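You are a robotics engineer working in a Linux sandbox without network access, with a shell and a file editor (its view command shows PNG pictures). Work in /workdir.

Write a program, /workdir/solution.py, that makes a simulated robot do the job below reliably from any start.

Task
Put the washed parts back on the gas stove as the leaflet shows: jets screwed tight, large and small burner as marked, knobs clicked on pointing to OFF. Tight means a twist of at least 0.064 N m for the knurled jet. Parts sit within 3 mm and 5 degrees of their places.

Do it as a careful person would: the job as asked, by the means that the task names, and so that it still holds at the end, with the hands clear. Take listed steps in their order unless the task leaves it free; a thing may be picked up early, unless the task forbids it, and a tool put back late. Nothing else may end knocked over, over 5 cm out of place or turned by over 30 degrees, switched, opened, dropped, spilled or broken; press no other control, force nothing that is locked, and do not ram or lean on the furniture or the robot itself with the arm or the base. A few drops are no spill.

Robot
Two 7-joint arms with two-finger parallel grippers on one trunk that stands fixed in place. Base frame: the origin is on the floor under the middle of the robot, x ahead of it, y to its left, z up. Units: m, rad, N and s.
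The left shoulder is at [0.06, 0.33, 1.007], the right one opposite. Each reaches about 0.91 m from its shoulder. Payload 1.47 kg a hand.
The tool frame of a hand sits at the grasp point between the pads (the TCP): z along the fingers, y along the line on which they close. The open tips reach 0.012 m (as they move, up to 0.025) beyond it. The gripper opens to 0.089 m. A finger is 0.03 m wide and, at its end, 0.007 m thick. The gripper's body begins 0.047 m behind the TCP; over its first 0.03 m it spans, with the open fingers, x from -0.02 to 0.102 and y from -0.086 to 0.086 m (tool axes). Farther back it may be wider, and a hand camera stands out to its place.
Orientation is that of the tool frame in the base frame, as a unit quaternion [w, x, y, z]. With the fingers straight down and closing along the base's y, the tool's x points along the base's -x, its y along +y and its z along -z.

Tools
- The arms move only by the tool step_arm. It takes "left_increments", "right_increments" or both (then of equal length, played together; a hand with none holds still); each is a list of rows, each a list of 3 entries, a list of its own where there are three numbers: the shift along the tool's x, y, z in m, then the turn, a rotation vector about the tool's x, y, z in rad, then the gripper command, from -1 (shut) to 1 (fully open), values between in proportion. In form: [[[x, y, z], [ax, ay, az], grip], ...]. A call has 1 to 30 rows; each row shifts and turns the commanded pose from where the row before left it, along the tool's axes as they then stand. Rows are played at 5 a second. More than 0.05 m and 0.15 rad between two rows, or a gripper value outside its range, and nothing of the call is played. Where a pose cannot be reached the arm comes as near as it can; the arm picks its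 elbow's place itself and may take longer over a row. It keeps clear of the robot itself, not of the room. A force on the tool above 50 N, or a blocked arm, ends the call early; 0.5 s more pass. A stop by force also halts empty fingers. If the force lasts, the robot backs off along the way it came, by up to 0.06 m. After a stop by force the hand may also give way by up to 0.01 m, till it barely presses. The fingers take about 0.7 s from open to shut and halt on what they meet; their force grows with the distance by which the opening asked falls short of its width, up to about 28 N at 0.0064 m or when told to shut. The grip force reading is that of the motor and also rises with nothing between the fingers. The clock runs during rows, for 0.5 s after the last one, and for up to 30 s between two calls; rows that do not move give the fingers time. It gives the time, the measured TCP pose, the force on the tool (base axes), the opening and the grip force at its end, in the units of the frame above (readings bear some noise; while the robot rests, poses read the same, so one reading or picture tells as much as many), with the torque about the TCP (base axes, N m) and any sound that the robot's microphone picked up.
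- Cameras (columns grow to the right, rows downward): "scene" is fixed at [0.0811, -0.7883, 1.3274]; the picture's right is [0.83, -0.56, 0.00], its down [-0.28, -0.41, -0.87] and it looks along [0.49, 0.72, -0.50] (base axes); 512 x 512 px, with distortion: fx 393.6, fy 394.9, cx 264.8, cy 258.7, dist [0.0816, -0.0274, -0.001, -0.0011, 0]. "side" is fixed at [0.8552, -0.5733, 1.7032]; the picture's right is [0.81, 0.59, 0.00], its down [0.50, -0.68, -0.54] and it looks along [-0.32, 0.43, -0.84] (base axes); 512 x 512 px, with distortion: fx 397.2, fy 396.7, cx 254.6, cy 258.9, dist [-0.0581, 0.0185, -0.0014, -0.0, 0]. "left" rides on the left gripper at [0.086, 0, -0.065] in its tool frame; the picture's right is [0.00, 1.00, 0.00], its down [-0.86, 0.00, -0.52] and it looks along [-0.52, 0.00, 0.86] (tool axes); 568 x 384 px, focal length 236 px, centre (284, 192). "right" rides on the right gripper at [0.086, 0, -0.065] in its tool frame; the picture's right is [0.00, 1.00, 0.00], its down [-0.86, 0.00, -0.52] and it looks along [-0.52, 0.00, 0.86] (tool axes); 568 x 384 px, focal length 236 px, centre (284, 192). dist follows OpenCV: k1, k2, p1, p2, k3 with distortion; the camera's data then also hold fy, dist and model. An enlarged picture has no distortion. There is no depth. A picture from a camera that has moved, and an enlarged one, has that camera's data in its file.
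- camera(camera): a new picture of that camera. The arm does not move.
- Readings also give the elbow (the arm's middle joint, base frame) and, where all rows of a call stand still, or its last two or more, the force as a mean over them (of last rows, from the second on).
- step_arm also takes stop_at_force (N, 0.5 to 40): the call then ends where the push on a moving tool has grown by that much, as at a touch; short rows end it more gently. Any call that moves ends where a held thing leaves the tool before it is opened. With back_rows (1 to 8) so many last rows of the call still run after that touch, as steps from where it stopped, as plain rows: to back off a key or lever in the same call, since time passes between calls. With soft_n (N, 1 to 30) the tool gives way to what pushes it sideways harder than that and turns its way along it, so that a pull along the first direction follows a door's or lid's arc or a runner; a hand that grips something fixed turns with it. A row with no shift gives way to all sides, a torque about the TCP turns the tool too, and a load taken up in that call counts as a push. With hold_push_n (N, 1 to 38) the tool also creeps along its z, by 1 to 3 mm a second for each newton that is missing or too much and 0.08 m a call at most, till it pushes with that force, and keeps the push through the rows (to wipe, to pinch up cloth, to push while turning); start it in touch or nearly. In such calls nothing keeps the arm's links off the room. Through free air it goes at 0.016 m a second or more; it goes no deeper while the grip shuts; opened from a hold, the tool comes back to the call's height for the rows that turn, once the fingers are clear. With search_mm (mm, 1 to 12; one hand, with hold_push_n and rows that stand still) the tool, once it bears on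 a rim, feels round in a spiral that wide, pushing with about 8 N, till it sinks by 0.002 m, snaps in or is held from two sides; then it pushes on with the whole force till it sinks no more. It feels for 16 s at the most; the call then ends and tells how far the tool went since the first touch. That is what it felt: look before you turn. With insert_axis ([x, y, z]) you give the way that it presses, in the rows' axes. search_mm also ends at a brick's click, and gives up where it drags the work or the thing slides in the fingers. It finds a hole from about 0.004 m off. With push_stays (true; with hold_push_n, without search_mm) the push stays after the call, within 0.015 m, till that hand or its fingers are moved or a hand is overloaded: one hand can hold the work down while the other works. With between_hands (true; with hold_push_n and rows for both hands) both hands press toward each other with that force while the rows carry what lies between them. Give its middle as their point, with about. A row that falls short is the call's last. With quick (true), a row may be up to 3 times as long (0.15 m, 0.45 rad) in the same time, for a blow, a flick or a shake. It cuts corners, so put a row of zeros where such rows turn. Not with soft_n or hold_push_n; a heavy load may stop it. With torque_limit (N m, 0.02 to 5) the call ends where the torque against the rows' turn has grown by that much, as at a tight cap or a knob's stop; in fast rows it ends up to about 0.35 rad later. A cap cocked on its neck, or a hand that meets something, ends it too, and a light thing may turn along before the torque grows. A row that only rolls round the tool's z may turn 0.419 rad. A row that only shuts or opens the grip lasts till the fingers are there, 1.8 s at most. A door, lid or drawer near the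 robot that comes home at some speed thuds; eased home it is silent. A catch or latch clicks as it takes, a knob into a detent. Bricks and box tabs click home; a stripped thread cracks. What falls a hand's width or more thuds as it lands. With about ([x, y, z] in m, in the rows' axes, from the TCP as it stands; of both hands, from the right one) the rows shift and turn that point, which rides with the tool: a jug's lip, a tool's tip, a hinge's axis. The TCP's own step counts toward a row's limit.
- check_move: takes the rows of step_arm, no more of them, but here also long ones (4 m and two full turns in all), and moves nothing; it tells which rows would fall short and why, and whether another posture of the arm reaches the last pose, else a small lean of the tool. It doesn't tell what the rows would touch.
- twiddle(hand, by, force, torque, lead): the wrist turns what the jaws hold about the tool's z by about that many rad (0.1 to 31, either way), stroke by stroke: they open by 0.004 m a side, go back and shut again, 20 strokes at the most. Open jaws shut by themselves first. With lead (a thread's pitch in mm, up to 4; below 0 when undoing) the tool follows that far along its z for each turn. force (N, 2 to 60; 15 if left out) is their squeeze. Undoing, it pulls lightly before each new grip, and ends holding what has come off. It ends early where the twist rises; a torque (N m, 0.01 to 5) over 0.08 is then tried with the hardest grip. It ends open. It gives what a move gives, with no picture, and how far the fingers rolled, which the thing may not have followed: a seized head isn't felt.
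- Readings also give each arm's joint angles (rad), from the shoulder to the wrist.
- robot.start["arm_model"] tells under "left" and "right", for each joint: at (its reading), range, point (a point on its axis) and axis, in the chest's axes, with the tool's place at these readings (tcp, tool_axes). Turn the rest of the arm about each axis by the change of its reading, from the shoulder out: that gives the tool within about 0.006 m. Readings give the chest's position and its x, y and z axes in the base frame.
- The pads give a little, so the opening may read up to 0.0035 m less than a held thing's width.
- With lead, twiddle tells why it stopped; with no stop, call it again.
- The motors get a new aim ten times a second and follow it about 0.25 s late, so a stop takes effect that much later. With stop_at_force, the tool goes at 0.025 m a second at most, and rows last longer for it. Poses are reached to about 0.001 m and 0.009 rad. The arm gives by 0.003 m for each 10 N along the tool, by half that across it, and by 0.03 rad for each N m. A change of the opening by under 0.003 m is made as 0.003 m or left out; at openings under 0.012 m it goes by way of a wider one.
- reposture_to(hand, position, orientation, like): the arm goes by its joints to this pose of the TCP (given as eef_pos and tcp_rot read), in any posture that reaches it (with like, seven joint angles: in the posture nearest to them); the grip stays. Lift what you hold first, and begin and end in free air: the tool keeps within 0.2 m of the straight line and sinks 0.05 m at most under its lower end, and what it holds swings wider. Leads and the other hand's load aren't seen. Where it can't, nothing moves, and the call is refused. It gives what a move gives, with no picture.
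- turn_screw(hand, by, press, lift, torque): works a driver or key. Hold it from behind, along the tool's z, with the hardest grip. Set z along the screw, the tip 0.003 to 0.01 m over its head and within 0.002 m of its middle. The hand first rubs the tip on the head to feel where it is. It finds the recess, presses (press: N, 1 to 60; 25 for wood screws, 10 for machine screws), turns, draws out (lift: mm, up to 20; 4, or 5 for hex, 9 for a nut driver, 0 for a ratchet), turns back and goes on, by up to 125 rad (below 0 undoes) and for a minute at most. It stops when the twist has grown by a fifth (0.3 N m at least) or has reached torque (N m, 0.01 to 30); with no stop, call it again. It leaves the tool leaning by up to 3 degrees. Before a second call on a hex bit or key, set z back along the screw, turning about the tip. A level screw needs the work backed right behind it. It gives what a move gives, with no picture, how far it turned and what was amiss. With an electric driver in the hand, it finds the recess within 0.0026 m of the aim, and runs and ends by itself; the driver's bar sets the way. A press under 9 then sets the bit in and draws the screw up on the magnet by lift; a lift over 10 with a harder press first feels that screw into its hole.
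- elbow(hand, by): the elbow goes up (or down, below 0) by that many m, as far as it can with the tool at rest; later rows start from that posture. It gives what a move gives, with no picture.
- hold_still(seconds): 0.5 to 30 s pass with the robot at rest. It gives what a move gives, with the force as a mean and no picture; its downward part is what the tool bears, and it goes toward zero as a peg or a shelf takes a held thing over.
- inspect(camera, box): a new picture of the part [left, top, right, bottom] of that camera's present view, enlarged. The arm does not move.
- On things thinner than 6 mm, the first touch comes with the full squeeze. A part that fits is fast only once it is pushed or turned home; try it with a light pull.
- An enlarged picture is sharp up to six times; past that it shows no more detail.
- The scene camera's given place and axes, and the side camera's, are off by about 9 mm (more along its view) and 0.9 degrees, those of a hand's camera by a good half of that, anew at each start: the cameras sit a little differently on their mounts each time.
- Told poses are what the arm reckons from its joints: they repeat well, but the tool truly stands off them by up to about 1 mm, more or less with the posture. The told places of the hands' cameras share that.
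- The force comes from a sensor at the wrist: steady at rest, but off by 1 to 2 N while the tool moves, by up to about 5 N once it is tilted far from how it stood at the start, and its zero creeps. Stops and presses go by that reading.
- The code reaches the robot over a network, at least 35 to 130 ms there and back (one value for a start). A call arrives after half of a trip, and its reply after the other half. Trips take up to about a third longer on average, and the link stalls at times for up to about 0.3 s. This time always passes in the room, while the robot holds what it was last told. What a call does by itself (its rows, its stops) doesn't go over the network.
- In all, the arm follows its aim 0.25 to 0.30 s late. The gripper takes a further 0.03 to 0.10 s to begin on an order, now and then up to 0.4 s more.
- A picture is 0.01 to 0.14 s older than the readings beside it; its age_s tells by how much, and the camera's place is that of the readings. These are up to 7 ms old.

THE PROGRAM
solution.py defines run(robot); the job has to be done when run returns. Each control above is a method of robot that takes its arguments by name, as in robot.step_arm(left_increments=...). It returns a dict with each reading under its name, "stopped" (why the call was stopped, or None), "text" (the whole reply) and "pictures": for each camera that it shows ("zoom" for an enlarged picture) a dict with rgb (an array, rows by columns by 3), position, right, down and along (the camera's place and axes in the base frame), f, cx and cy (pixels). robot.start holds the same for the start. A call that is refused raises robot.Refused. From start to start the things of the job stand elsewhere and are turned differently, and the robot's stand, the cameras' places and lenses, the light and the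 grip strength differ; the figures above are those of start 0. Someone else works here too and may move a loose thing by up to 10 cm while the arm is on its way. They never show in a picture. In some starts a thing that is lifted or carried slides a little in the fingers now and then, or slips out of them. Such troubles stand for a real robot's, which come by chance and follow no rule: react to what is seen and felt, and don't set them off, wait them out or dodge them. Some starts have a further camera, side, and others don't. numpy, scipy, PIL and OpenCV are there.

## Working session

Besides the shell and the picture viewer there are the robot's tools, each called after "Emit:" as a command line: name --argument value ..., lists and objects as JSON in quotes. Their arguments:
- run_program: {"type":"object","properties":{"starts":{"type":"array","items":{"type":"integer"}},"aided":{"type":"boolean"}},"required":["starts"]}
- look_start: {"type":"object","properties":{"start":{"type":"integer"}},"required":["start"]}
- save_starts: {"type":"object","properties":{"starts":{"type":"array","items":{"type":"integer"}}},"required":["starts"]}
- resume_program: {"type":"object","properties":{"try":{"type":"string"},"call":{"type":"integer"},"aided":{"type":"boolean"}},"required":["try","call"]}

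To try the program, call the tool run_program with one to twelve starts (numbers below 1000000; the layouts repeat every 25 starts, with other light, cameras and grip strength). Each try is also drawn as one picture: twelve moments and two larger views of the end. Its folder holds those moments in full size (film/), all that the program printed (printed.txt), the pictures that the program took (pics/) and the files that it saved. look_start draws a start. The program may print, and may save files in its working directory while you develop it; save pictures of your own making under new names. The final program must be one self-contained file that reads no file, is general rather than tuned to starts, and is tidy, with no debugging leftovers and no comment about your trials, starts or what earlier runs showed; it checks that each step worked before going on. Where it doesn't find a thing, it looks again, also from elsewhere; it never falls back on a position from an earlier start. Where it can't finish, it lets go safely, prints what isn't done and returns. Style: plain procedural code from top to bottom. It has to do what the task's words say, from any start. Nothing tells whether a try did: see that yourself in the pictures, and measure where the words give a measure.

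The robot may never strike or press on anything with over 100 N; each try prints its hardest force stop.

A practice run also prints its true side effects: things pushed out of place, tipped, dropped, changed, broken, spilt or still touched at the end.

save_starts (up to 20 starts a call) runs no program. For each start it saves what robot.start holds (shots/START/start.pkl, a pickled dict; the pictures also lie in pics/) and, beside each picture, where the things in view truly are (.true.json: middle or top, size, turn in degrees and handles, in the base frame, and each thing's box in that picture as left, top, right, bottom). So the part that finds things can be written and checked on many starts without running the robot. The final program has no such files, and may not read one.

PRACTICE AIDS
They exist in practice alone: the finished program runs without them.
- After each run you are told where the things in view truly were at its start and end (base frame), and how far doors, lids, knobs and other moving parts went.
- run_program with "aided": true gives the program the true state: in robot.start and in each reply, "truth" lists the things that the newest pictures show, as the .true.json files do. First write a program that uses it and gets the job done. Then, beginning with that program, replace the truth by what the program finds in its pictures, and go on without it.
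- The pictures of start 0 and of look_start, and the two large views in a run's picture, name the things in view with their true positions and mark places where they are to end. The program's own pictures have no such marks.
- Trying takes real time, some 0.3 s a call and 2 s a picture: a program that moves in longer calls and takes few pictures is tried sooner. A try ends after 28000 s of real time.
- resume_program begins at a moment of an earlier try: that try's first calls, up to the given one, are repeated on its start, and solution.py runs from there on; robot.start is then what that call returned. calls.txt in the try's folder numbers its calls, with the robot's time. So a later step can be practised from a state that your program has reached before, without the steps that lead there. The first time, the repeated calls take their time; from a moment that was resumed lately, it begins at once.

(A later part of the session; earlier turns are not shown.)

Emit:
run_program --starts '[12,13,14,15,16,17]' --aided false

```text
start 12: the program ran to its end; ended at 886 s after 543 calls; force stops 0; side effects: none; picture: runs/021_start12/film.png
truly, at the start (base frame, m): gas stove middle [0.619, -0.06, 0.787], turned -90.0 degrees; drip dish middle [0.485, 0.23, 0.756], turned -90.0 degrees; large burner base middle [0.716, -0.504, 0.767], turned -90.0 degrees; large flame ring middle [0.59, 0.37, 0.755], turned -90.0 degrees; large burner cap middle [0.494, -0.506, 0.756], turned -47.0 degrees; pan support middle [0.665, 0.235, 0.782], turned -90.0 degrees; drip dish middle [0.485, -0.35, 0.756], turned -90.0 degrees; small burner base middle [0.695, 0.37, 0.767], turned -90.0 degrees; small flame ring middle [0.398, -0.485, 0.753], turned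 -23.0 degrees; small burner cap middle [0.439, 0.383, 0.756], turned -119.0 degrees; pan support middle [0.665, -0.355, 0.782], turned -90.0 degrees; knurled jet middle [0.456, -0.251, 0.759], turned 96.0 degrees; gas knob middle [0.397, 0.117, 0.758], turned 16.0 degrees; knurled jet middle [0.415, -0.083, 0.759], turned -23.0 degrees; gas knob middle [0.444, 0.005, 0.761], turned -120.0 degrees; draining board middle [0.58, -0.06, 0.748], turned -90.0 degrees
truly, at the end (base frame, m): gas stove middle [0.619, -0.06, 0.787], turned -90.0 degrees; drip dish middle [0.485, 0.23, 0.756], turned -90.0 degrees; large burner base middle [0.716, -0.504, 0.767], turned -90.0 degrees; large flame ring middle [0.59, 0.37, 0.755], turned -90.0 degrees; large burner cap middle [0.494, -0.506, 0.756], turned -47.0 degrees; pan support middle [0.665, 0.235, 0.782], turned -90.0 degrees; drip dish middle [0.485, -0.35, 0.756], turned -90.0 degrees; small burner base middle [0.695, 0.37, 0.767], turned -90.0 degrees; small flame ring middle [0.397, -0.485, 0.753], turned -23.0 degrees; small burner cap middle [0.439, 0.383, 0.756], turned -119.0 degrees; pan support middle [0.665, -0.355, 0.782], turned -90.0 degrees; knurled jet middle [0.456, -0.249, 0.759], turned 94.0 degrees; gas knob middle [0.397, 0.117, 0.758], turned 16.0 degrees; knurled jet middle [0.649, 0.032, 0.825], turned -7.0 degrees; gas knob middle [0.444, 0.005, 0.761], turned -120.0 degrees; cross handle middle [0.665, 0.545, 0.748], turned -70.0 degrees
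Trying again: the right arm was stopped on its way
Trying again: the right arm was stopped on its way
Trying again: the right arm was stopped on its way
Trying again: the right arm was stopped on its way
Stopped: the jet could not be put in its place
Not done: jet on the right, dish on the left, dish on the right, large base on the left, small base on the right, large ring on the left, small ring on the right, large cap on the left, small cap on the right, support on the left, support on the right, knob on the left, knob on the right

start 13: the program ran to its end; ended at 393 s after 247 calls; force stops 0; side effects: none; picture: runs/021_start13/film.png
truly, at the start (base frame, m): gas stove middle [0.729, -0.112, 0.787], turned -91.0 degrees; drip dish middle [0.599, 0.18, 0.756], turned -91.0 degrees; large burner base middle [0.781, -0.56, 0.767], turned -130.0 degrees; large flame ring middle [0.723, 0.337, 0.755], turned -151.0 degrees; large burner cap middle [0.594, -0.554, 0.756], turned -22.0 degrees; pan support middle [0.779, 0.182, 0.782], turned -91.0 degrees; drip dish middle [0.591, -0.4, 0.756], turned -91.0 degrees; small burner base middle [0.594, 0.343, 0.767], turned -99.0 degrees; small flame ring middle [0.497, -0.548, 0.752], turned 65.0 degrees; small burner cap middle [0.527, 0.317, 0.756], turned 64.0 degrees; pan support middle [0.77, -0.408, 0.782], turned -91.0 degrees; knurled jet middle [0.491, -0.032, 0.749], turned 25.0 degrees; gas knob middle [0.504, 0.02, 0.757], turned -30.0 degrees; knurled jet middle [0.577, -0.073, 0.759], turned 28.0 degrees; gas knob middle [0.527, -0.217, 0.761], turned 46.0 degrees
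truly, at the end (base frame, m): gas stove middle [0.72, -0.11, 0.787], turned -88.0 degrees; drip dish middle [0.599, 0.18, 0.756], turned -91.0 degrees; large burner base middle [0.781, -0.56, 0.767], turned -130.0 degrees; large flame ring middle [0.723, 0.337, 0.755], turned -151.0 degrees; large burner cap middle [0.594, -0.554, 0.756], turned -22.0 degrees; pan support middle [0.779, 0.182, 0.782], turned -91.0 degrees; drip dish middle [0.591, -0.4, 0.756], turned -91.0 degrees; small burner base middle [0.594, 0.343, 0.767], turned -99.0 degrees; small flame ring middle [0.496, -0.548, 0.752], turned 65.0 degrees; small burner cap middle [0.527, 0.317, 0.756], turned 64.0 degrees; pan support middle [0.77, -0.408, 0.782], turned -91.0 degrees; knurled jet middle [0.747, -0.017, 0.825], turned 102.0 degrees; gas knob middle [0.503, 0.02, 0.756], turned -30.0 degrees; knurled jet middle [0.577, -0.073, 0.759], turned 28.0 degrees; gas knob middle [0.527, -0.217, 0.761], turned 46.0 degrees; draining board middle [0.69, -0.112, 0.748], turned -91.0 degrees
Stopped: row 1 steps farther than a row can; nothing moved
The hand could not be taken away: the right arm was stopped on its way
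Not done: jet on the left, jet on the right, dish on the left, dish on the right, large base on the left, small base on the right, large ring on the left, small ring on the right, large cap on the left, small cap on the right, support on the left, support on the right, knob on the left, knob on the right

start 14: the program ran to its end; ended at 927 s after 548 calls; force stops 0; side effects: none; picture: runs/021_start14/film.png
truly, at the start (base frame, m): gas stove middle [0.599, -0.063, 0.787], turned -90.0 degrees; drip dish middle [0.465, 0.227, 0.756], turned -90.0 degrees; large burner base middle [0.646, -0.496, 0.767], turned 131.0 degrees; large flame ring middle [0.683, 0.373, 0.755], turned -107.0 degrees; large burner cap middle [0.487, -0.485, 0.756], turned -9.0 degrees; pan support middle [0.645, 0.232, 0.782], turned -90.0 degrees; drip dish middle [0.465, -0.353, 0.756], turned -90.0 degrees; small burner base middle [0.477, 0.366, 0.767], turned -168.0 degrees; small flame ring middle [0.56, -0.504, 0.755], turned 173.0 degrees; small burner cap middle [0.406, 0.379, 0.756], turned -73.0 degrees; pan support middle [0.645, -0.358, 0.782], turned -90.0 degrees; knurled jet middle [0.427, -0.19, 0.759], turned 52.0 degrees; gas knob middle [0.399, 0.109, 0.761], turned -149.0 degrees; knurled jet middle [0.441, -0.138, 0.759], turned -118.0 degrees; gas knob middle [0.408, -0.24, 0.761], turned 97.0 degrees; draining board middle [0.56, -0.063, 0.748], turned -90.0 degrees
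truly, at the end (base frame, m): gas stove middle [0.598, -0.063, 0.787], turned -90.0 degrees; drip dish middle [0.628, 0.029, 0.814], turned -120.0 degrees; large burner base middle [0.646, -0.496, 0.767], turned 131.0 degrees; large flame ring middle [0.683, 0.373, 0.755], turned -107.0 degrees; large burner cap middle [0.487, -0.485, 0.756], turned -9.0 degrees; pan support middle [0.645, 0.232, 0.782], turned -90.0 degrees; drip dish middle [0.629, -0.155, 0.814], turned -105.0 degrees; small burner base middle [0.477, 0.366, 0.767], turned -168.0 degrees; small flame ring middle [0.56, -0.504, 0.755], turned 173.0 degrees; small burner cap middle [0.406, 0.379, 0.756], turned -73.0 degrees; pan support middle [0.644, -0.358, 0.782], turned -90.0 degrees; knurled jet middle [0.628, -0.155, 0.825], turned 50.0 degrees; gas knob middle [0.399, 0.109, 0.761], turned -149.0 degrees; knurled jet middle [0.628, 0.029, 0.825], turned -91.0 degrees; gas knob middle [0.408, -0.24, 0.761], turned 97.0 degrees; cross handle middle [0.665, 0.545, 0.748], turned -70.0 degrees
Trying again: the large base is not where it was
Trying again: the large base is not where it was
Trying again: the large base is not where it was
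Trying again: the large base is not where it was
Stopped: the large base could not be put in its place
Not done: large base on the left, small base on the right, large ring on the left, small ring on the right, large cap on the left, small cap on the right, support on the left, support on the right, knob on the left, knob on the right

start 15: the program ran to its end; ended at 1403 s after 801 calls; force stops 0; side effects: none; picture: runs/021_start15/film.png
truly, at the start (base frame, m): gas stove middle [0.669, -0.01, 0.787], turned -90.0 degrees; drip dish middle [0.535, 0.28, 0.756], turned -90.0 degrees; large burner base middle [0.689, -0.436, 0.767], turned 144.0 degrees; large flame ring middle [0.669, 0.441, 0.755], turned -113.0 degrees; large burner cap middle [0.53, -0.44, 0.756], turned -90.0 degrees; pan support middle [0.715, 0.285, 0.782], turned -90.0 degrees; drip dish middle [0.535, -0.3, 0.756], turned -90.0 degrees; small burner base middle [0.745, 0.42, 0.767], turned -90.0 degrees; small flame ring middle [0.599, -0.455, 0.755], turned 90.0 degrees; small burner cap middle [0.564, 0.414, 0.756], turned 180.0 degrees; pan support middle [0.715, -0.305, 0.782], turned -90.0 degrees; knurled jet middle [0.505, -0.062, 0.759], turned 144.0 degrees; gas knob middle [0.446, 0.38, 0.758], turned 92.0 degrees; knurled jet middle [0.445, 0.12, 0.749], turned 18.0 degrees; gas knob middle [0.445, -0.184, 0.757], turned -16.0 degrees; draining board middle [0.63, -0.01, 0.748], turned -90.0 degrees
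truly, at the end (base frame, m): gas stove middle [0.669, -0.009, 0.787], turned -90.0 degrees; drip dish middle [0.7, 0.083, 0.814], turned -90.0 degrees; large burner base middle [0.7, 0.083, 0.828], turned 143.0 degrees; large flame ring middle [0.7, 0.084, 0.846], turned -151.0 degrees; large burner cap middle [0.701, 0.084, 0.852], turned -119.0 degrees; pan support middle [0.7, 0.084, 0.84], turned -90.0 degrees; drip dish middle [0.699, -0.1, 0.814], turned -89.0 degrees; small burner base middle [0.699, -0.102, 0.828], turned -90.0 degrees; small flame ring middle [0.7, -0.102, 0.846], turned 120.0 degrees; small burner cap middle [0.699, -0.102, 0.852], turned 72.0 degrees; pan support middle [0.699, -0.099, 0.84], turned -90.0 degrees; knurled jet middle [0.699, -0.101, 0.825], turned 144.0 degrees; gas knob middle [0.446, 0.38, 0.758], turned 93.0 degrees; knurled jet middle [0.699, 0.083, 0.825], turned 43.0 degrees; gas knob middle [0.445, -0.184, 0.757], turned -17.0 degrees
Trying again: the left arm was stopped on its way
Trying again: the left arm was stopped on its way
Trying again: no way was found to take hold of the knob
Trying again: no way was found to take hold of the knob
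Stopped: the knob could not be put in its place
Not done: knob on the left, knob on the right

start 16: the program ran to its end; ended at 1353 s after 736 calls; force stops 0; side effects: none; picture: runs/021_start16/film.png
truly, at the start (base frame, m): gas stove middle [0.619, -0.06, 0.787], turned -90.0 degrees; drip dish middle [0.524, 0.242, 0.756], turned -82.0 degrees; large burner base middle [0.672, -0.48, 0.767], turned -100.0 degrees; large flame ring middle [0.553, 0.381, 0.755], turned 113.0 degrees; large burner cap middle [0.441, -0.475, 0.756], turned -140.0 degrees; pan support middle [0.752, 0.242, 0.782], turned 91.0 degrees; drip dish middle [0.485, -0.35, 0.756], turned -90.0 degrees; small burner base middle [0.743, 0.37, 0.767], turned -85.0 degrees; small flame ring middle [0.57, -0.505, 0.755], turned -49.0 degrees; small burner cap middle [0.464, 0.375, 0.756], turned -155.0 degrees; pan support middle [0.665, -0.355, 0.782], turned -90.0 degrees; knurled jet middle [0.442, 0.126, 0.759], turned 52.0 degrees; gas knob middle [0.425, 0.076, 0.761], turned 136.0 degrees; knurled jet middle [0.455, 0.001, 0.759], turned 116.0 degrees; gas knob middle [0.422, -0.163, 0.761], turned 65.0 degrees; draining board middle [0.58, -0.06, 0.748], turned -90.0 degrees
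truly, at the end (base frame, m): gas stove middle [0.619, -0.06, 0.787], turned -90.0 degrees; drip dish middle [0.648, 0.033, 0.814], turned -139.0 degrees; large burner base middle [0.649, 0.033, 0.828], turned -53.0 degrees; large flame ring middle [0.649, 0.034, 0.846], turned 83.0 degrees; large burner cap middle [0.649, 0.034, 0.852], turned -94.0 degrees; pan support middle [0.648, 0.033, 0.84], turned 90.0 degrees; drip dish middle [0.65, -0.152, 0.814], turned -88.0 degrees; small burner base middle [0.648, -0.152, 0.828], turned -99.0 degrees; small flame ring middle [0.648, -0.151, 0.846], turned -18.0 degrees; small burner cap middle [0.648, -0.151, 0.852], turned -154.0 degrees; pan support middle [0.65, -0.15, 0.84], turned 0.0 degrees; knurled jet middle [0.649, 0.032, 0.825], turned 54.0 degrees; gas knob middle [0.523, -0.014, 0.821], turned -89.0 degrees; knurled jet middle [0.649, -0.152, 0.825], turned 134.0 degrees; gas knob middle [0.523, -0.106, 0.821], turned -89.0 degrees; cross handle middle [0.665, 0.545, 0.748], turned -70.0 degrees
All parts are back on the stove.

start 17: the program ran to its end; ended at 1393 s after 755 calls; force stops 0; side effects: none; picture: runs/021_start17/film.png
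truly, at the start (base frame, m): gas stove middle [0.669, -0.06, 0.787], turned -90.0 degrees; drip dish middle [0.538, 0.252, 0.756], turned -174.0 degrees; large burner base middle [0.745, -0.49, 0.767], turned -90.0 degrees; large flame ring middle [0.64, 0.37, 0.755], turned -90.0 degrees; large burner cap middle [0.458, -0.501, 0.756], turned 177.0 degrees; pan support middle [0.715, 0.235, 0.782], turned -90.0 degrees; drip dish middle [0.528, -0.378, 0.756], turned -179.0 degrees; small burner base middle [0.712, 0.363, 0.767], turned 61.0 degrees; small flame ring middle [0.659, -0.489, 0.755], turned -36.0 degrees; small burner cap middle [0.461, 0.387, 0.756], turned -4.0 degrees; pan support middle [0.715, -0.355, 0.782], turned -90.0 degrees; knurled jet middle [0.425, -0.102, 0.749], turned -2.0 degrees; gas knob middle [0.477, 0.042, 0.761], turned -26.0 degrees; knurled jet middle [0.441, -0.181, 0.749], turned -112.0 degrees; gas knob middle [0.492, -0.149, 0.761], turned -75.0 degrees; draining board middle [0.63, -0.06, 0.748], turned -90.0 degrees
truly, at the end (base frame, m): gas stove middle [0.668, -0.06, 0.787], turned -90.0 degrees; drip dish middle [0.698, 0.031, 0.814], turned 155.0 degrees; large burner base middle [0.699, 0.032, 0.828], turned -45.0 degrees; large flame ring middle [0.699, 0.032, 0.846], turned -120.0 degrees; large burner cap middle [0.699, 0.032, 0.852], turned -49.0 degrees; pan support middle [0.699, 0.031, 0.84], turned -90.0 degrees; drip dish middle [0.698, -0.152, 0.814], turned -151.0 degrees; small burner base middle [0.699, -0.152, 0.828], turned 75.0 degrees; small flame ring middle [0.699, -0.153, 0.846], turned -22.0 degrees; small burner cap middle [0.699, -0.153, 0.852], turned -3.0 degrees; pan support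 middle [0.697, -0.152, 0.84], turned 0.0 degrees; knurled jet middle [0.698, 0.032, 0.825], turned -73.0 degrees; gas knob middle [0.572, -0.014, 0.821], turned -90.0 degrees; knurled jet middle [0.698, -0.152, 0.825], turned -111.0 degrees; gas knob middle [0.572, -0.106, 0.821], turned -90.0 degrees; cross handle middle [0.715, 0.545, 0.748], turned -70.0 degrees
All parts are back on the stove.
```

```bash
cd /workdir; cat lg.sh ql.sh; grep -n "TROUBLE\|STOPPED" runs/021_start1[2-5]/log.txt | cut -c1-200; grep -v "^  " runs/021_start12/log.txt | grep -v "twist\|locate\|seen" | cut -c1-220 | head -60
```

```text
#!/bin/bash
# usage: lg.sh run  -> compact summary
grep -E '^#|ELBOW|REPOS|stopped|force|reach' runs/$1/log.txt | grep -vE "seen|locate|!look|!near|stop_at_force': [0-9]+}  $" | sed -E 's/\[ +/[/g; s/ +/ /g; s/ yaw [-0-9.]+//; s/TRUE err/E/' | cut -c1-${2:-170}
#!/bin/bash
# ql.sh run t0 t1 : compact motion lines between times
awk -v a=$2 -v b=$3 '{ if ($1 ~ /^[0-9]/) t=$1; if (t>=a && t<=b) print }' runs/$1/log.txt | grep -v locate | sed -E 's/\[ +/[/g; s/ +/ /g; s/ err \[[^]]*\] F \[[^]]*\] T \[[^]]*\]//; s/stop_at_force/saf/; s/\(left hand\)|\(right hand\)//; s/the force on the tool changed by as much as.*//' | cut -c1-${4:-150}
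runs/021_start12/log.txt:224:# r TROUBLE the right arm was stopped on its way
runs/021_start12/log.txt:317:# r TROUBLE the right arm was stopped on its way
runs/021_start12/log.txt:408:# r TROUBLE the right arm was stopped on its way
runs/021_start12/log.txt:497:# r TROUBLE the right arm was stopped on its way
runs/021_start12/log.txt:514:# r STOPPED the jet could not be put in its place
runs/021_start13/log.txt:230:# r STOPPED row 1 steps farther than a row can; nothing moved
runs/021_start14/log.txt:380:# r TROUBLE the large base is not where it was
runs/021_start14/log.txt:425:# r TROUBLE the large base is not where it was
runs/021_start14/log.txt:478:# r TROUBLE the large base is not where it was
runs/021_start14/log.txt:527:# r TROUBLE the large base is not where it was
runs/021_start14/log.txt:533:# r STOPPED the large base could not be put in its place
runs/021_start15/log.txt:487:# l TROUBLE the left arm was stopped on its way
runs/021_start15/log.txt:673:# l TROUBLE the left arm was stopped on its way
runs/021_start15/log.txt:830:# r TROUBLE no way was found to take hold of the knob
runs/021_start15/log.txt:857:# l TROUBLE no way was found to take hold of the knob
runs/021_start15/log.txt:864:# l STOPPED the knob could not be put in its place
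# r stove 0 [ 0.6535 -0.0621  0.808 ] 0.4785 0.462 [0.7043 0.7025]
# r mount [-3.9227  5.6405 -7.1956] [ 0.1651 -0.1928 -0.2959] [ 0.5222 -0.0143  0.8154  0.5219 -0.106   0.8153] [0.01 0.05 0.31 0.34 0.01 0.05 0.09 0.14 0.12 0.23 0.08 0.09 0.1  0.06]
# l mount [ -2.9727   1.8825 -10.0735] [ 0.2289 -0.2597  0.1502] [ 0.5229 -0.0141  0.8169  0.5233 -0.1059  0.817 ] [0.04 0.09 0.08 0.11 0.08 0.06 0.14 0.08 0.13 0.25 0.13 0.04 0.1  0.04]
# l labels 0.0659891 -0.12602851
# l plan cost 0.0 gap 8 pick h-45 t-1 end h-30 t0 -> jet[[0.6485 0.0317 0.8194] l0.0 y0 s-1.00] 1.9732 2
# l !look jet[[ 0.4153 -0.0835  0.7515] l1.9 y0 s0.52] ov87
# l plan cost 0.0 gap 8 pick h-44 t0 end h-30 t0 -> jet[[0.6485 0.0317 0.8194] l0.0 y0 s-1.00] 1.7731 2
# l !near jet[[ 0.4151 -0.084   0.7507] l0.6 y1 s0.47] ov88
# l !hover jet[[ 0.4145 -0.083   0.7501] l0.0 y1 s0.37] ov88
# l !hold jet[[ 0.4151 -0.0831  0.8085] l0.3 y-44 s0.49] moved [ 0.9299 -0.0387 -0.8681] [-0.1107  0.2302 -0.    ] ov89
# l !mate post[[0.6486 0.0322 0.8081] l0.0 y0 s0.71] [ 0.0903  0.4846 -0.    ] ov90
# l !hold jet[[0.6482 0.0317 0.8329] l0.2 y-30 s0.48] moved [-0.4961 -0.1536  0.7624] [ 0.0088  0.1227 -0.0003] ov91
# l !down jet[[0.649  0.0321 0.8198] l0.2 y-30 s-1.00] [ 0.3953 -0.0832  0.3038] True
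# l !placed jet[[0.6485 0.0321 0.8196] l0.0 y0 s0.40] [-0.1134 -0.085   0.1518] 0.3974 True ov93
# l strokes 60 0.7717 [0.     0.     0.0317] 0.0 0.16 -0.0002
# l tight True [0 0 0 0 0 0 0 0 0 1 1]
# r plan cost 0.1 gap 8 pick h15 t-0 end h15 t0 -> jet[[ 0.6486 -0.1517  0.8194] l0.0 y0 s-1.00] 2.0266 2
# r !look jet[[ 0.4558 -0.2509  0.751 ] l1.5 y0 s0.54] ov94
# r plan cost 0.1 gap 8 pick h15 t0 end h15 t0 -> jet[[ 0.6486 -0.1517  0.8194] l0.0 y0 s-1.00] 1.8555 2
# r !near jet[[ 0.4542 -0.2515  0.7522] l1.3 y0 s0.59] ov95
# r !hover jet[[ 0.4553 -0.2513  0.7505] l0.0 y-0 s0.51] ov95
# r !hold jet[[ 0.4559 -0.2514  0.8082] l0.3 y15 s0.52] moved [ 0.4621 -0.3883  0.0074] [ 0.1099  0.2193 -0.    ] ov96
# r TROUBLE the right arm was stopped on its way
# r plan cost 0.0 gap 8 pick h15 t-1 end h15 t0 -> jet[[ 0.6486 -0.1517  0.8194] l0.0 y0 s-1.00] 2.0176 2
# r !look jet[[ 0.4558 -0.2499  0.7512] l1.4 y-0 s0.53] ov139
# r plan cost 0.1 gap 8 pick h15 t0 end h15 t0 -> jet[[ 0.6486 -0.1517  0.8194] l0.0 y0 s-1.00] 1.8534 2
# r !near jet[[ 0.4536 -0.2507  0.752 ] l1.2 y-0 s0.58] ov140
# r !hover jet[[ 0.4552 -0.2503  0.7501] l0.0 y-1 s0.47] ov140
# r !hold jet[[ 0.4554 -0.25    0.8072] l0.5 y15 s0.50] moved [ 0.3799 -0.425  -0.0402] [ 0.4078  0.2892 -0.0001] ov141
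# r TROUBLE the right arm was stopped on its way
# r plan cost 0.1 gap 8 pick h15 t-0 end h15 t0 -> jet[[ 0.6486 -0.1517  0.8194] l0.0 y0 s-1.00] 2.028 2
# r !look jet[[ 0.4567 -0.2494  0.751 ] l1.5 y0 s0.52] ov181
# r plan cost 0.1 gap 8 pick h15 t0 end h15 t0 -> jet[[ 0.6486 -0.1517  0.8194] l0.0 y0 s-1.00] 1.8527 2
# r !near jet[[ 0.4544 -0.2501  0.7522] l1.4 y0 s0.59] ov182
# r !hover jet[[ 0.4561 -0.2497  0.7501] l0.0 y-1 s0.53] ov182
# r !hold jet[[ 0.4557 -0.2489  0.8076] l0.2 y14 s0.52] moved [ 0.1176 -0.3853  0.0557] [ 0.1797  0.2429 -0.    ] ov183
# r TROUBLE the right arm was stopped on its way
# r plan cost 0.1 gap 8 pick h15 t-0 end h15 t0 -> jet[[ 0.6486 -0.1517  0.8194] l0.0 y0 s-1.00] 2.0231 2
# r !look jet[[ 0.4562 -0.2502  0.7512] l1.5 y0 s0.52] ov222
# r plan cost 0.1 gap 8 pick h15 t0 end h15 t0 -> jet[[ 0.6486 -0.1517  0.8194] l0.0 y0 s-1.00] 1.8526 2
# r !near jet[[ 0.4541 -0.2506  0.7521] l1.3 y0 s0.60] ov223
# r !hover jet[[ 0.4555 -0.2505  0.7502] l0.0 y0 s0.52] ov223
# r !hold jet[[ 0.4561 -0.2507  0.8082] l0.4 y15 s0.51] moved [ 0.6279 -0.2901 -0.4155] [ 0.1823  0.1602 -0.    ] ov224
# r TROUBLE the right arm was stopped on its way
# r STOPPED the jet could not be put in its place
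```

```bash
cd /workdir && sed -n 205,232p runs/021_start12/log.txt | cut -c1-420
```

```text
   359.3 r n4 at [ 0.3724 -0.2723  0.7896] h15 t40 err [0.6 1.3 1.3] F [-0.7 -0.2  0.1] T [-0.05 -0.09 -0.02] w 88.8 q [ -35  -16   55  167  157   19 -146] e0.07 est 0.127 [174  15 170]   
# r !near jet[[ 0.4542 -0.2515  0.7522] l1.3 y0 s0.59] ov95
#   locate jet[[ 0.4555 -0.251   0.7505] l1.1 y-0 s0.51] jet[[ 0.4553 -0.2513  0.7505] l0.0 y-0 s0.51]
# r !hover jet[[ 0.4553 -0.2513  0.7505] l0.0 y-0 s0.51] ov95
   364.8 r n20 at [ 0.4555 -0.2508  0.8548] h15 t0 err [ 0.2  0.4 -0.2] F [-0.6  0.2 -0.2] T [-0.06 -0.1  -0.02] w 30.8 q [ 143  -42 -110  110  135  -62 -143] e-0.12 est 0.341 [ 0 42  4]   
   367.6 r n11 at [ 0.4552 -0.2507  0.8047] h15 t0 err [-0.1  0.5  0.1] F [-0.4  0.1 -0.2] T [-0.02 -0.06 -0.03] w 30.8 q [ 146  -45 -115  112  130  -57 -139] e-0.12 est 0.330 [ 0 33  4] {'stop_at_force': 6}  
   369.0 r n4 at [ 0.4552 -0.2507  0.8047] h15 t0 err [-0.1  0.5  0.1] F [-0.4  0.1 -0.3] T [-0.02 -0.08 -0.03] w 30.8 q [ 146  -45 -115  112  130  -57 -139] e-0.12 est 0.330 [ 0 33  4]   
   370.4 r n4 at [ 0.4552 -0.2507  0.8047] h15 t0 err [-0.3  1.1  0.1] F [-0.4  0.1 -0.2] T [-0.03 -0.07 -0.03] w 30.8 q [ 146  -45 -115  112  130  -57 -139] e-0.12 est 0.330 [ 0 33  4]   
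   372.1 r n6 at [ 0.4559 -0.252   0.7876] h15 t0 err [ 0.3  0.3 -0.5] F [-0.3  0.4 -0.3] T [-0.07 -0.06 -0.02] w 30.8 q [ 147  -47 -117  113  128  -55 -138] e-0.13 est 0.329 [ 0 30  4] {'stop_at_force': 4}  
   374.1 r n7 at [ 0.4557 -0.2517  0.7817] h15 t0 err [ 0.1  0.6 -0.4] F [-0.3  0.2 -0.2] T [-0.04 -0.07 -0.02] w 30.8 q [ 148  -47 -117  113  127  -55 -137] e-0.13 est 0.328 [ 0 29  4] {'stop_at_force': 4}  
   375.3 r n2 at [ 0.4557 -0.2517  0.7816] h15 t0 err [ 0.1  0.6 -0.5] F [-0.4  0.2 -0.2] T [-0.03 -0.08 -0.02] w 14.8 q [ 148  -47 -117  113  127  -55 -137] e-0.13 est 0.328 [ 0 29  4]   
   378.3 r n12 at [ 0.4559 -0.2519  0.8394] h15 t0 err [ 0.3  0.4 -0.3] F [-0.3  0.4 -0.5] T [-0.07 -0.06 -0.01] w 14.8 q [ 144  -43 -111  111  133  -60 -142] e-0.12 est 0.337 [ 0 40  4] {'stop_at_force': 8}  
   379.6 r n4 at [ 0.4558 -0.2519  0.8393] h15 t0 err [ 0.2  0.4 -0.4] F [-0.2  0.3 -0.6] T [-0.06 -0.05 -0.02] w 14.8 q [ 144  -43 -111  111  133  -60 -142] e-0.12 est 0.337 [ 0 40  4]   
# r locate jet[[ 0.4559 -0.2514  0.8082] l0.4 y15 s0.52] jet[[ 0.4559 -0.2514  0.8082] l0.3 y15 s0.52]
# r !hold jet[[ 0.4559 -0.2514  0.8082] l0.3 y15 s0.52] moved [ 0.4621 -0.3883  0.0074] [ 0.1099  0.2193 -0.    ] ov96
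   381.4 r n0 at [ 0.4556 -0.2518  0.8391] h15 t0 err [-0.   0.5 -0.6] F [-0.7  0.5 -0.4] T [-0.09 -0.13 -0.02] w 14.8 q [ 165  -28 -145  107  160  -51 -165] e-0.05 est 0.336 [ 0 39  4] ELBOW  right hand out of reach, approached as far as the arm can: row 1
   384.1 r n13 at [ 0.5923 -0.1703  0.856 ] h15 t-0 err [-12.7  -7.   -1.2] F [-0.3  0.7 -0.6] T [-0.12 -0.05 -0.02] w 14.8 q [ 175  -77  -98   49  105  -93 -151] e-0.06 est 0.491 [ 0 52 -2]   right hand out of reach, approached as far as the arm can: row 10 (row 10: joint 1, 6 at its end (1 is at the shoulder); short by 0.015 m and 0.0 rad)
   385.1 r n11 at [ 0.5901 -0.1714  0.8837] h15 t0 err [  -2.2   -1.1 -116.3] F [-0.2  0.4 -0.3] T [-0.06 -0.04 -0.03] w 14.8 q [ 175  -75  -96   50  106  -95 -151] e-0.06 est 0.491 [ 0 55 -2]   right hand out of reach, approached as far as the arm can: row 2 (row 2: joint 1, 6 at its end (1 is at the shoulder); short by 0.01 m and 0.0 rad)
   386.5 r n8 at [ 0.5925 -0.1703  0.8763] h15 t0 err [-12.5  -7.   22.8] F [-0.3  0.4 -0.5] T [-0.06 -0.06 -0.02] w 14.8 q [ 175  -75  -97   49  105  -94 -151] e-0.05 est 0.492 [ 0 54 -2]   right hand out of reach, approached as far as the arm can: row 4 (row 4: joint 1, 6 at its end (1 is at the shoulder); short by 0.009 m and 0.0 rad)
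# r TROUBLE the right arm was stopped on its way
   387.9 r n4 at [ 0.5925 -0.1704  0.8761] h15 t0 err [ 0.  -0.1 -0.2] F [-0.4  0.3 -0.5] T [-0.06 -0.07 -0.03] w 14.8 q [ 175  -75  -97   49  105  -94 -151] e-0.05 est 0.492 [ 0 54 -2]   
   391.1 r n13 at [ 0.4552 -0.2516  0.8565] h15 t-0 err [-0.1 -0.4 -0.8] F [-0.4  0.5 -0.5] T [-0.09 -0.08 -0.01] w 14.8 q [ 137  -64  -91  113  114  -80 -127] e-0.18 est 0.341 [ 0 43  3]   
   394.2 r n13 at [ 0.4554 -0.252   0.7928] h15 t0 err [ 0.1 -0.8 -0.4] F [-0.2  0.4 -0.3] T [-0.07 -0.05 -0.01] w 14.8 q [ 138  -67  -98  116  107  -74 -124] e-0.19 est 0.329 [ 0 31  4] {'stop_at_force': 6}  
   395.6 r n4 at [ 0.4556 -0.2521  0.7929] h15 t-0 err [ 0.3 -0.9 -0.3] F [-0.1  0.3 -0.2] T [-0.04 -0.04 -0.02] w 14.8 q [ 139  -67  -98  116  107  -74 -124] e-0.19 est 0.329 [ 0 31  3]   
   397.0 r n4 at [ 0.4556 -0.2521  0.7929] h15 t-0 err [ 0.5 -1.7 -0.3] F [-0.1  0.3 -0.2] T [-0.07 -0.03 -0.02] w 14.8 q [ 139  -67  -98  116  107  -74 -124] e-0.19 est 0.329 [ 0 31  3]   
   398.1 r n3 at [ 0.455  -0.2504  0.7864] h15 t-0 err [-0.1 -0.   0.1] F [-0.4  0.2 -0.1] T [-0.05 -0.08 -0.01] w 14.8 q [ 139  -68  -98  116  107  -73 -124] e-0.19 est 0.328 [ 0 30  3] {'stop_at_force': 4}  
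   400.2 r n7 at [ 0.4557 -0.2506  0.7824] h15 t-0 err [ 0.6 -0.2  2.1] F [-0.4  0.4  0.4] T [-0.07 -0.05 -0.01] w 14.8 q [ 139  -68  -99  116  106  -73 -123] e-0.19 est 0.328 [ 0 29  3] {'stop_at_force': 4} stopped in row 7 (right hand): the force on the tool changed by as much as was asked; the  
   401.4 r n2 at [ 0.4557 -0.2506  0.7824] h15 t-0 err [ 0.6 -0.2  0. ] F [-0.2  0.4  0. ] T [-0.07 -0.04 -0.01] w 24.8 q [ 139  -68  -99  116  106  -73 -123] e-0.19 est 0.328 [ 0 29  3]   
```

```bash
cd /workdir && sed -n 150,236p runs/021_start13/log.txt | grep -v locate | sed -E 's/\[ +/[/g; s/ +/ /g' | cut -c1-330
```

```text
 255.0 r n4 at [0.7591 -0.023 0.8509] h69 t30 err [0.3 -0.4 -0.1] F [-0.3 0. -0.2] T [0.01 -0.02 -0.03] w 26.7 q [-3 61 39 62 -12 45 -49] e-0.06 est 0.612 [31 49 68] 
 256.3 r n2 at [0.759 -0.0225 0.8521] h69 t30 err [0.2 0.1 1.1] F [-0.5 0.8 2.2] T [-0.01 -0.01 -0.03] w 14.8 q [-3 61 39 63 -12 45 -49] e-0.06 est 0.610 [31 48 68] 
 259.1 r n11 at [0.7579 -0.0201 0.8516] h-21 t31 err [1.6 -0.3 0.8] F [3.1 0.8 1. ] T [0. -0.08 0.03] w 14.8 q [37 55 -14 63 -17 45 63] e0.01 est 0.610 [-32 47 -69] {'torque_limit': 0.075} 
# r twist False 11 [3.1 0.8 1. ] [0. -0.08 0.03]
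 260.7 r n2 at [0.7579 -0.0202 0.8515] h-22 t31 err [1.6 -0.4 0.7] F [-0.7 0. 0.2] T [0.01 -0.07 0.02] w 26.7 q [37 55 -14 63 -17 45 63] e0.02 est 0.610 [-32 48 -69] 
 264.1 r n14 at [0.7584 -0.0232 0.8516] h69 t30 err [-0.4 -0.6 0.6] F [-0.3 0.5 -0.3] T [-0.05 -0.04 -0.05] w 26.7 q [-3 61 39 63 -13 45 -48] e-0.06 est 0.610 [31 48 68] 
 265.5 r n4 at [0.7589 -0.0223 0.8505] h69 t30 err [0.1 0.3 -0.5] F [-0.1 0.1 0.1] T [-0.02 0. -0.02] w 26.7 q [-3 61 39 63 -13 44 -48] e-0.06 est 0.610 [31 47 68] 
 266.6 r n2 at [0.7591 -0.0224 0.852 ] h69 t30 err [0.3 0.2 1. ] F [-1.2 -0.1 2.5] T [-0.01 -0.07 -0.06] w 14.8 q [-3 61 39 63 -13 44 -48] e-0.06 est 0.610 [31 48 68] 
 269.4 r n11 at [0.758 -0.0202 0.8517] h-21 t31 err [1.7 -0.4 0.9] F [2. 0. 2.] T [-0.09 -0.02 -0.03] w 14.8 q [39 55 -16 63 -16 44 62] e0.02 est 0.609 [-32 47 -69] {'torque_limit': 0.075} 
# r twist False 11 [2. 0. 2.] [-0.09 -0.02 -0.03]
 270.6 r n2 at [0.7564 -0.0192 0.8499] h-21 t30 err [0.1 0.6 -0.9] F [-0.4 -0.1 0. ] T [0.01 -0.04 0.01] w 26.7 q [38 55 -16 63 -15 44 62] e0.02 est 0.609 [-32 47 -68] 
 274.0 r n14 at [0.7588 -0.0235 0.8506] h69 t30 err [-0. -0.9 -0.4] F [0. 0.1 -0.1] T [0. 0.01 -0.02] w 26.7 q [-3 61 38 63 -12 44 -49] e-0.06 est 0.610 [31 48 68] 
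 275.4 r n4 at [0.7592 -0.0223 0.8507] h69 t30 err [0.4 0.3 -0.3] F [-0.1 0.1 -0.1] T [-0.01 0. -0.03] w 26.7 q [-2 61 38 62 -12 45 -49] e-0.06 est 0.612 [31 49 68] 
 276.7 r n2 at [0.7589 -0.0225 0.8519] h69 t30 err [0.1 0.1 0.9] F [-0.2 -0.3 1.8] T [-0.05 0.01 -0.02] w 14.8 q [-2 61 38 62 -12 45 -49] e-0.06 est 0.612 [31 49 68] 
 279.5 r n11 at [0.7578 -0.0202 0.8514] h-21 t30 err [1.5 -0.4 0.6] F [3.2 -0.8 1.4] T [-0.08 -0.06 -0.01] w 14.8 q [38 55 -15 63 -16 45 62] e0.02 est 0.610 [-32 48 -68] {'torque_limit': 0.075} 
# r twist False 11 [3.2 -0.8 1.4] [-0.08 -0.06 -0.01]
 280.7 r n2 at [0.7558 -0.0187 0.8505] h-21 t30 err [-0.5 1.1 -0.3] F [-0.3 0. -0.1] T [-0.01 -0.02 0. ] w 26.7 q [38 56 -15 62 -16 45 62] e0.02 est 0.610 [-31 48 -68] 
 284.1 r n14 at [0.7578 -0.0226 0.851 ] h69 t30 err [-1. 0. -0.] F [-0.1 0.4 -0.2] T [-0.03 0. -0.04] w 26.7 q [-3 61 39 63 -12 44 -49] e-0.06 est 0.609 [32 48 68] 
 285.5 r n4 at [0.7596 -0.0223 0.851 ] h69 t30 err [0.8 0.3 -0. ] F [-0.2 0.6 0. ] T [-0.08 -0.01 -0.05] w 26.7 q [-2 61 38 62 -12 45 -48] e-0.06 est 0.612 [31 48 67] 
 286.8 r n2 at [0.759 -0.0222 0.8522] h69 t30 err [0.2 0.4 1.2] F [-2.3 0.5 2.4] T [-0.04 0.03 -0.02] w 14.8 q [-2 61 39 62 -12 45 -48] e-0.06 est 0.612 [31 48 67] 
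 289.6 r n11 at [0.758 -0.0202 0.8518] h-21 t30 err [1.7 -0.4 1. ] F [2.7 0.8 1.6] T [-0.06 -0.11 0. ] w 14.8 q [38 56 -16 62 -15 45 61] e0.02 est 0.611 [-31 48 -68] {'torque_limit': 0.075} 
# r twist False 11 [2.7 0.8 1.6] [-0.06 -0.11 0. ]
 291.2 r n2 at [0.7563 -0.019 0.8508] h-21 t30 err [-0. 0.8 0. ] F [-0.2 0.1 -0.2] T [-0.02 -0.01 -0.01] w 26.7 q [38 56 -16 62 -15 45 61] e0.02 est 0.611 [-31 48 -67] 
 294.6 r n14 at [0.7589 -0.0227 0.8514] h69 t30 err [0.1 -0.1 0.4] F [-0.3 0.5 -0.2] T [-0.05 -0.03 -0.04] w 26.7 q [-3 61 39 62 -13 45 -48] e-0.06 est 0.612 [31 48 67] 
 295.9 r n2 at [0.759 -0.0225 0.8519] h69 t30 err [0.1 0.2 0.5] F [-1. 1. 1.2] T [-0.07 -0.03 -0.05] w 14.8 q [-3 61 39 62 -13 45 -48] e-0.06 est 0.612 [31 49 67] 
 298.8 r n11 at [0.7576 -0.0202 0.8517] h-21 t30 err [1.3 -0.4 0.9] F [3.7 1.2 0.4] T [-0.04 -0.1 0.01] w 14.8 q [38 55 -16 63 -15 44 62] e0.02 est 0.609 [-32 47 -68] {'torque_limit': 0.075} 
# r twist False 11 [3.7 1.2 0.4] [-0.04 -0.1 0.01]
 300.3 r n2 at [0.7576 -0.0202 0.8516] h-21 t31 err [1.3 -0.4 0.8] F [-0.5 0.4 0.3] T [-0.04 -0.02 -0.02] w 26.7 q [38 55 -16 63 -15 44 62] e0.02 est 0.609 [-32 47 -68] 
 303.7 r n14 at [0.7583 -0.0233 0.8505] h69 t30 err [-0.5 -0.7 -0.5] F [0. 0.6 -0.3] T [-0.06 0. -0.03] w 26.7 q [-3 61 38 63 -12 44 -49] e-0.06 est 0.609 [32 47 69] 
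 305.1 r n4 at [0.7586 -0.0222 0.851 ] h69 t30 err [-0.2 0.4 -0. ] F [0. 0.5 -0.5] T [-0.02 0. -0.02] w 26.7 q [-3 61 38 62 -12 45 -49] e-0.06 est 0.611 [32 48 68] 
 306.5 r n2 at [0.759 -0.0227 0.8519] h69 t30 err [0.2 -0.1 0.9] F [0.9 1.1 1.9] T [-0.06 -0.04 -0.03] w 14.8 q [-2 61 38 62 -12 45 -49] e-0.06 est 0.611 [31 48 68] 
 309.3 r n11 at [0.758 -0.0202 0.8516] h-21 t30 err [1.7 -0.4 0.8] F [2.3 0. 1.7] T [-0.05 -0.15 0. ] w 14.8 q [39 56 -16 62 -14 45 61] e0.02 est 0.611 [-31 48 -68] {'torque_limit': 0.075} 
# r twist False 11 [2.3 0. 1.7] [-0.05 -0.15 0. ]
 310.9 r n2 at [0.7579 -0.0202 0.8515] h-21 t30 err [1.6 -0.4 0.7] F [-0.3 0.3 0.3] T [-0.03 0. -0.01] w 26.7 q [39 56 -17 63 -14 45 61] e0.02 est 0.610 [-31 48 -68] 
 314.2 r n14 at [0.7582 -0.0227 0.8513] h69 t30 err [-0.6 -0.1 0.3] F [0.1 0.7 -0.3] T [-0.06 0.02 -0.02] w 26.7 q [-2 60 37 63 -10 45 -49] e-0.06 est 0.610 [31 48 68] 
 315.4 r n2 at [0.7586 -0.023 0.8517] h69 t30 err [0.4 -0.3 0.4] F [1.3 0.2 0.3] T [-0.06 -0.06 -0.04] w 14.8 q [-2 60 37 63 -11 45 -49] e-0.06 est 0.610 [31 48 68] 
 318.2 r n11 at [0.7572 -0.0202 0.8518] h-21 t30 err [0.9 -0.4 1. ] F [1.6 0.1 1.5] T [0. -0.07 0.01] w 14.8 q [39 56 -17 63 -13 44 60] e0.02 est 0.609 [-31 47 -68] {'torque_limit': 0.075} 
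# r twist False 11 [1.6 0.1 1.5] [0. -0.07 0.01]
 319.4 r n2 at [0.7567 -0.019 0.8504] h-21 t30 err [0.4 0.8 -0.4] F [-0.1 0.4 0. ] T [-0.05 -0.01 -0.03] w 26.7 q [39 56 -17 63 -13 45 60] e0.02 est 0.610 [-31 48 -67] 
 322.7 r n14 at [0.7587 -0.0233 0.8503] h69 t30 err [-0.1 -0.7 -0.7] F [-0.1 0.8 -0.2] T [-0.09 -0.01 -0.05] w 26.7 q [-2 61 36 62 -9 45 -50] e-0.05 est 0.612 [31 49 68] 
 324.1 r n4 at [0.7589 -0.0222 0.8516] h69 t30 err [0.1 0.4 0.6] F [-0.3 0.7 -0.1] T [-0.08 -0.04 -0.05] w 26.7 q [-2 60 36 63 -10 44 -50] e-0.06 est 0.610 [31 48 68] 
 325.3 r n2 at [0.7589 -0.0222 0.8518] h69 t30 err [0.1 0.4 0.8] F [0. 0.6 0.3] T [-0.05 0.03 -0.03] w 14.8 q [-2 60 36 63 -10 44 -50] e-0.06 est 0.610 [31 47 68] 
 328.4 r n11 at [0.7576 -0.0201 0.8514] h-21 t30 err [1.3 -0.3 0.6] F [-0.1 0.3 -0.1] T [-0.12 -0.04 0.02] w 14.8 q [40 56 -19 63 -12 44 60] e0.02 est 0.610 [-32 48 -68] {'torque_limit': 0.075} stopped in row 11 (right hand): the torque grew by the amount asked; the commanded pose is 
# r twist False 11 [-0.1 0.3 -0.1] [-0.12 -0.04 0.02]
 329.6 r n2 at [0.7576 -0.0201 0.8514] h-21 t30 err [0. 0. 0.] F [-0.3 0.6 0. ] T [-0.08 -0.03 -0.04] w 26.7 q [40 56 -19 63 -12 44 60] e0.02 est 0.610 [-32 48 -68] 
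 332.9 r n14 at [0.7584 -0.0237 0.8518] h69 t30 err [-0.4 -1.1 0.8] F [-0.4 0.6 -0.4] T [-0.04 -0.05 -0.05] w 26.7 q [-2 60 36 63 -9 44 -51] e-0.06 est 0.609 [32 48 69] 
 334.3 r n4 at [0.7583 -0.0223 0.8507] h69 t30 err [-0.5 0.3 -0.3] F [-0.4 0.4 -0.3] T [-0.03 -0.05 -0.05] w 26.7 q [-1 60 36 63 -9 45 -50] e-0.05 est 0.611 [31 48 68] 
 335.5 r n2 at [0.7587 -0.0223 0.852 ] h69 t30 err [-0.1 0.3 1. ] F [-0.1 1.2 1.9] T [-0.07 -0.07 -0.08] w 14.8 q [-1 60 36 63 -9 45 -50] e-0.05 est 0.611 [31 48 68] 
 336.3 r n11 at [0.7588 -0.0224 0.8519] h68 t30 err [2.5 -2.6 1.1] F [-0.2 1.1 1.8] T [-0.08 0.01 -0.1 ] w 14.8 q [-1 60 36 62 -9 45 -49] e-0.05 est 0.611 [31 48 67] {'torque_limit': 0.075} stopped in row 2 (right hand): the torque grew by the amount asked; the commanded pose is 
# r twist True 0 [-0.2 1.1 1.8] [-0.08 0.01 -0.1 ]
 339.9 r n15 at [0.756 -0.0194 0.8514] h-21 t30 err [-0.3 0.4 0.6] F [-1. 0.3 2.5] T [-0.03 -0.02 0. ] w 14.8 q [41 56 -19 63 -11 44 60] e0.02 est 0.609 [-32 48 -68] 
 341.1 r n2 at [0.7558 -0.0194 0.8502] h-21 t30 err [-0.5 0.4 -0.6] F [-0.2 0.2 0.1] T [-0.02 -0.01 -0.01] w 26.7 q [41 56 -19 63 -11 44 60] e0.02 est 0.609 [-32 48 -68] 
 344.5 r n14 at [0.7584 -0.0233 0.8507] h69 t30 err [-0.4 -0.7 -0.3] F [-0.2 0.4 -0.2] T [-0.04 -0.02 -0.04] w 26.7 q [-1 60 36 63 -8 44 -51] e-0.05 est 0.609 [32 47 68] 
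 345.9 r n4 at [0.7588 -0.0224 0.8512] h69 t30 err [-0. 0.2 0.2] F [-0.3 0.6 -0.1] T [-0.06 -0.02 -0.04] w 26.7 q [-1 60 35 62 -8 45 -50] e-0.05 est 0.612 [31 49 67] 
 347.2 r n2 at [0.759 -0.0226 0.852 ] h69 t30 err [0.2 0. 1. ] F [-0.3 0.7 1.5] T [-0.07 -0.01 -0.01] w 14.8 q [-1 60 35 62 -8 45 -50] e-0.05 est 0.612 [31 49 67] 
 349.3 r n11 at [0.7577 -0.0221 0.8515] h35 t30 err [1.4 -2.3 0.7] F [-0.4 -0.2 0.8] T [-0.03 0.01 -0.12] w 14.8 q [11 49 16 78 -9 26 -9] e-0.03 est 0.576 [14 26 22] {'torque_limit': 0.075} stopped in row 5 (right hand): the torque grew by the amount asked; the commanded pose is 
# r twist False 4 [-0.4 -0.2 0.8] [-0.03 0.01 -0.12]
 352.1 r n11 at [0.756 -0.0198 0.8513] h-21 t30 err [-0.3 -0. 0.5] F [1.2 0.2 1.9] T [-0.18 -0.08 0. ] w 14.8 q [41 56 -20 64 -11 43 59] e0.03 est 0.607 [-32 47 -68] 
 353.3 r n2 at [0.7561 -0.0198 0.8503] h-21 t30 err [-0.2 -0. -0.5] F [-0.2 0.7 0.1] T [-0.09 0. -0.05] w 26.7 q [41 56 -20 63 -10 44 59] e0.03 est 0.608 [-31 47 -68] 
 356.7 r n14 at [0.7584 -0.0229 0.851 ] h69 t30 err [-0.4 -0.3 -0. ] F [0.1 0.7 -0.2] T [-0.08 0.03 -0.02] w 26.7 q [-1 60 35 63 -8 44 -51] e-0.05 est 0.610 [31 48 68] 
 358.0 r n2 at [0.7585 -0.0231 0.8518] h69 t30 err [0.1 -0.2 0.8] F [0.6 1. 1.2] T [-0.06 -0.03 -0.02] w 14.8 q [-1 60 35 63 -8 44 -51] e-0.05 est 0.610 [31 48 68] 
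 360.0 r n11 at [0.7578 -0.0223 0.8515] h43 t30 err [1.5 -2.5 0.7] F [-0.1 1.4 0.4] T [-0.03 -0.01 -0.14] w 14.8 q [7 50 22 76 -8 28 -20] e-0.04 est 0.580 [22 29 36] {'torque_limit': 0.075} stopped in row 4 (right hand): the torque grew by the amount asked; the commanded pose is 
# r twist True 3 [-0.1 1.4 0.4] [-0.03 -0.01 -0.14]
 362.9 r n12 at [0.7561 -0.0194 0.8515] h-21 t30 err [-0.2 0.4 0.7] F [-1. 0. 2.4] T [-0.17 0. -0.04] w 14.8 q [41 56 -21 63 -10 44 59] e0.03 est 0.609 [-32 47 -68] 
 364.1 r n2 at [0.7559 -0.0195 0.8505] h-21 t30 err [-0.4 0.3 -0.3] F [-0.4 0.6 -0.2] T [-0.07 -0.05 -0.03] w 26.7 q [41 56 -21 64 -10 44 59] e0.03 est 0.608 [-32 47 -68] 
 367.5 r n14 at [0.7587 -0.0231 0.8509] h69 t30 err [-0.1 -0.5 -0.1] F [0.1 0.6 0.1] T [-0.07 0.02 -0.02] w 26.7 q [-1 60 34 63 -7 44 -51] e-0.05 est 0.610 [31 48 68] 
 368.7 r n2 at [0.7585 -0.0227 0.8518] h69 t30 err [-0.2 0.4 0.9] F [-0.6 1.1 2.1] T [-0.09 0.01 0. ] w 14.8 q [-1 59 34 63 -7 44 -51] e-0.05 est 0.610 [31 48 68] 
 371.6 r n11 at [0.7566 -0.0207 0.8516] h-4 t30 err [0.3 -0.9 0.8] F [-0.2 0.5 -0.1] T [0.02 -0.07 -0.09] w 14.8 q [36 50 -14 73 -10 32 41] e0.02 est 0.587 [-27 34 -49] {'torque_limit': 0.075} stopped in row 10 (right hand): the torque grew by the amount asked; the commanded pose is 
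# r twist False 9 [-0.2 0.5 -0.1] [0.02 -0.07 -0.09]
 373.4 r n6 at [0.7562 -0.0195 0.8513] h-21 t30 err [-0.1 0.3 0.5] F [-0.9 -0.6 2.5] T [0.01 -0.04 -0.02] w 14.8 q [41 56 -21 63 -9 44 58] e0.03 est 0.609 [-31 48 -67] 
 374.6 r n2 at [0.7561 -0.0198 0.8504] h-21 t30 err [-0.2 -0. -0.4] F [-0.4 0.6 -0.2] T [-0.08 -0.05 -0.04] w 26.7 q [41 56 -21 63 -9 44 58] e0.03 est 0.609 [-31 47 -68] 
 378.0 r n14 at [0.7588 -0.0236 0.8507] h69 t30 err [-0. -1. -0.3] F [0.1 0.6 -0.4] T [-0.05 0.02 -0.02] w 26.7 q [0 60 34 62 -7 45 -51] e-0.05 est 0.612 [31 49 68] 
 379.3 r n4 at [0.7583 -0.0225 0.8514] h69 t30 err [-0.5 0.1 0.4] F [-0.5 0.6 0. ] T [-0.08 -0.05 -0.06] w 26.7 q [0 59 34 63 -6 44 -51] e-0.05 est 0.610 [31 48 68] 
 380.5 r n2 at [0.7585 -0.0224 0.8517] h69 t30 err [-0.3 0.2 0.7] F [1. 0.8 0.8] T [0. 0.04 0. ] w 14.8 q [-1 59 34 64 -6 43 -51] e-0.05 est 0.609 [32 47 68] 
 382.5 r n11 at [0.7578 -0.0218 0.8515] h39 t30 err [1.5 -2. 0.7] F [0.1 0.5 0.4] T [-0.03 0.02 -0.06] w 14.8 q [10 49 18 77 -7 26 -16] e-0.03 est 0.577 [18 27 29] {'torque_limit': 0.075} stopped in row 5 (right hand): the torque grew by the amount asked; the commanded pose is 
# r twist False 4 [0.1 0.5 0.4] [-0.03 0.02 -0.06]
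 385.3 r n11 at [0.7563 -0.0195 0.8514] h-21 t30 err [-0. 0.3 0.6] F [-0.7 0.1 2.2] T [-0.13 -0.03 -0.05] w 14.8 q [41 56 -21 63 -9 44 58] e0.03 est 0.609 [-31 48 -67] 
 386.4 r n2 at [0.7562 -0.0197 0.8505] h-21 t30 err [-0.1 0.1 -0.3] F [0. 0.3 0. ] T [-0.04 0.01 -0.02] w 26.7 q [41 56 -21 63 -9 44 58] e0.03 est 0.609 [-31 47 -67] 
 389.8 r n14 at [0.7588 -0.0233 0.8512] h69 t30 err [-0. -0.7 0.2] F [-0.3 0.7 -0.1] T [-0.08 -0.03 -0.05] w 26.7 q [0 60 34 62 -6 45 -52] e-0.05 est 0.612 [31 49 68] 
 391.0 r n2 at [0.7586 -0.0231 0.8519] h69 t30 err [-0.2 0.2 0.7] F [-1.5 1.1 1.2] T [-0.05 -0.02 0.01] w 14.8 q [0 59 34 62 -6 45 -52] e-0.05 est 0.612 [31 49 68] 
# r STOPPED row 1 steps farther than a row can; nothing moved
 393.0 r n11 at [0.7666 -0.0225 1.003 ] h69 t33 err [10.3 -2.7 3. ] F [0.5 1.2 -1.4] T [-0.02 0.04 0.02] w 0.0 q [1 52 35 51 -5 58 -49] e-0.04 est 0.630 [27 61 61] stopped in row 7 (right hand): the held thing left the tool; the commanded pose is now the 
```

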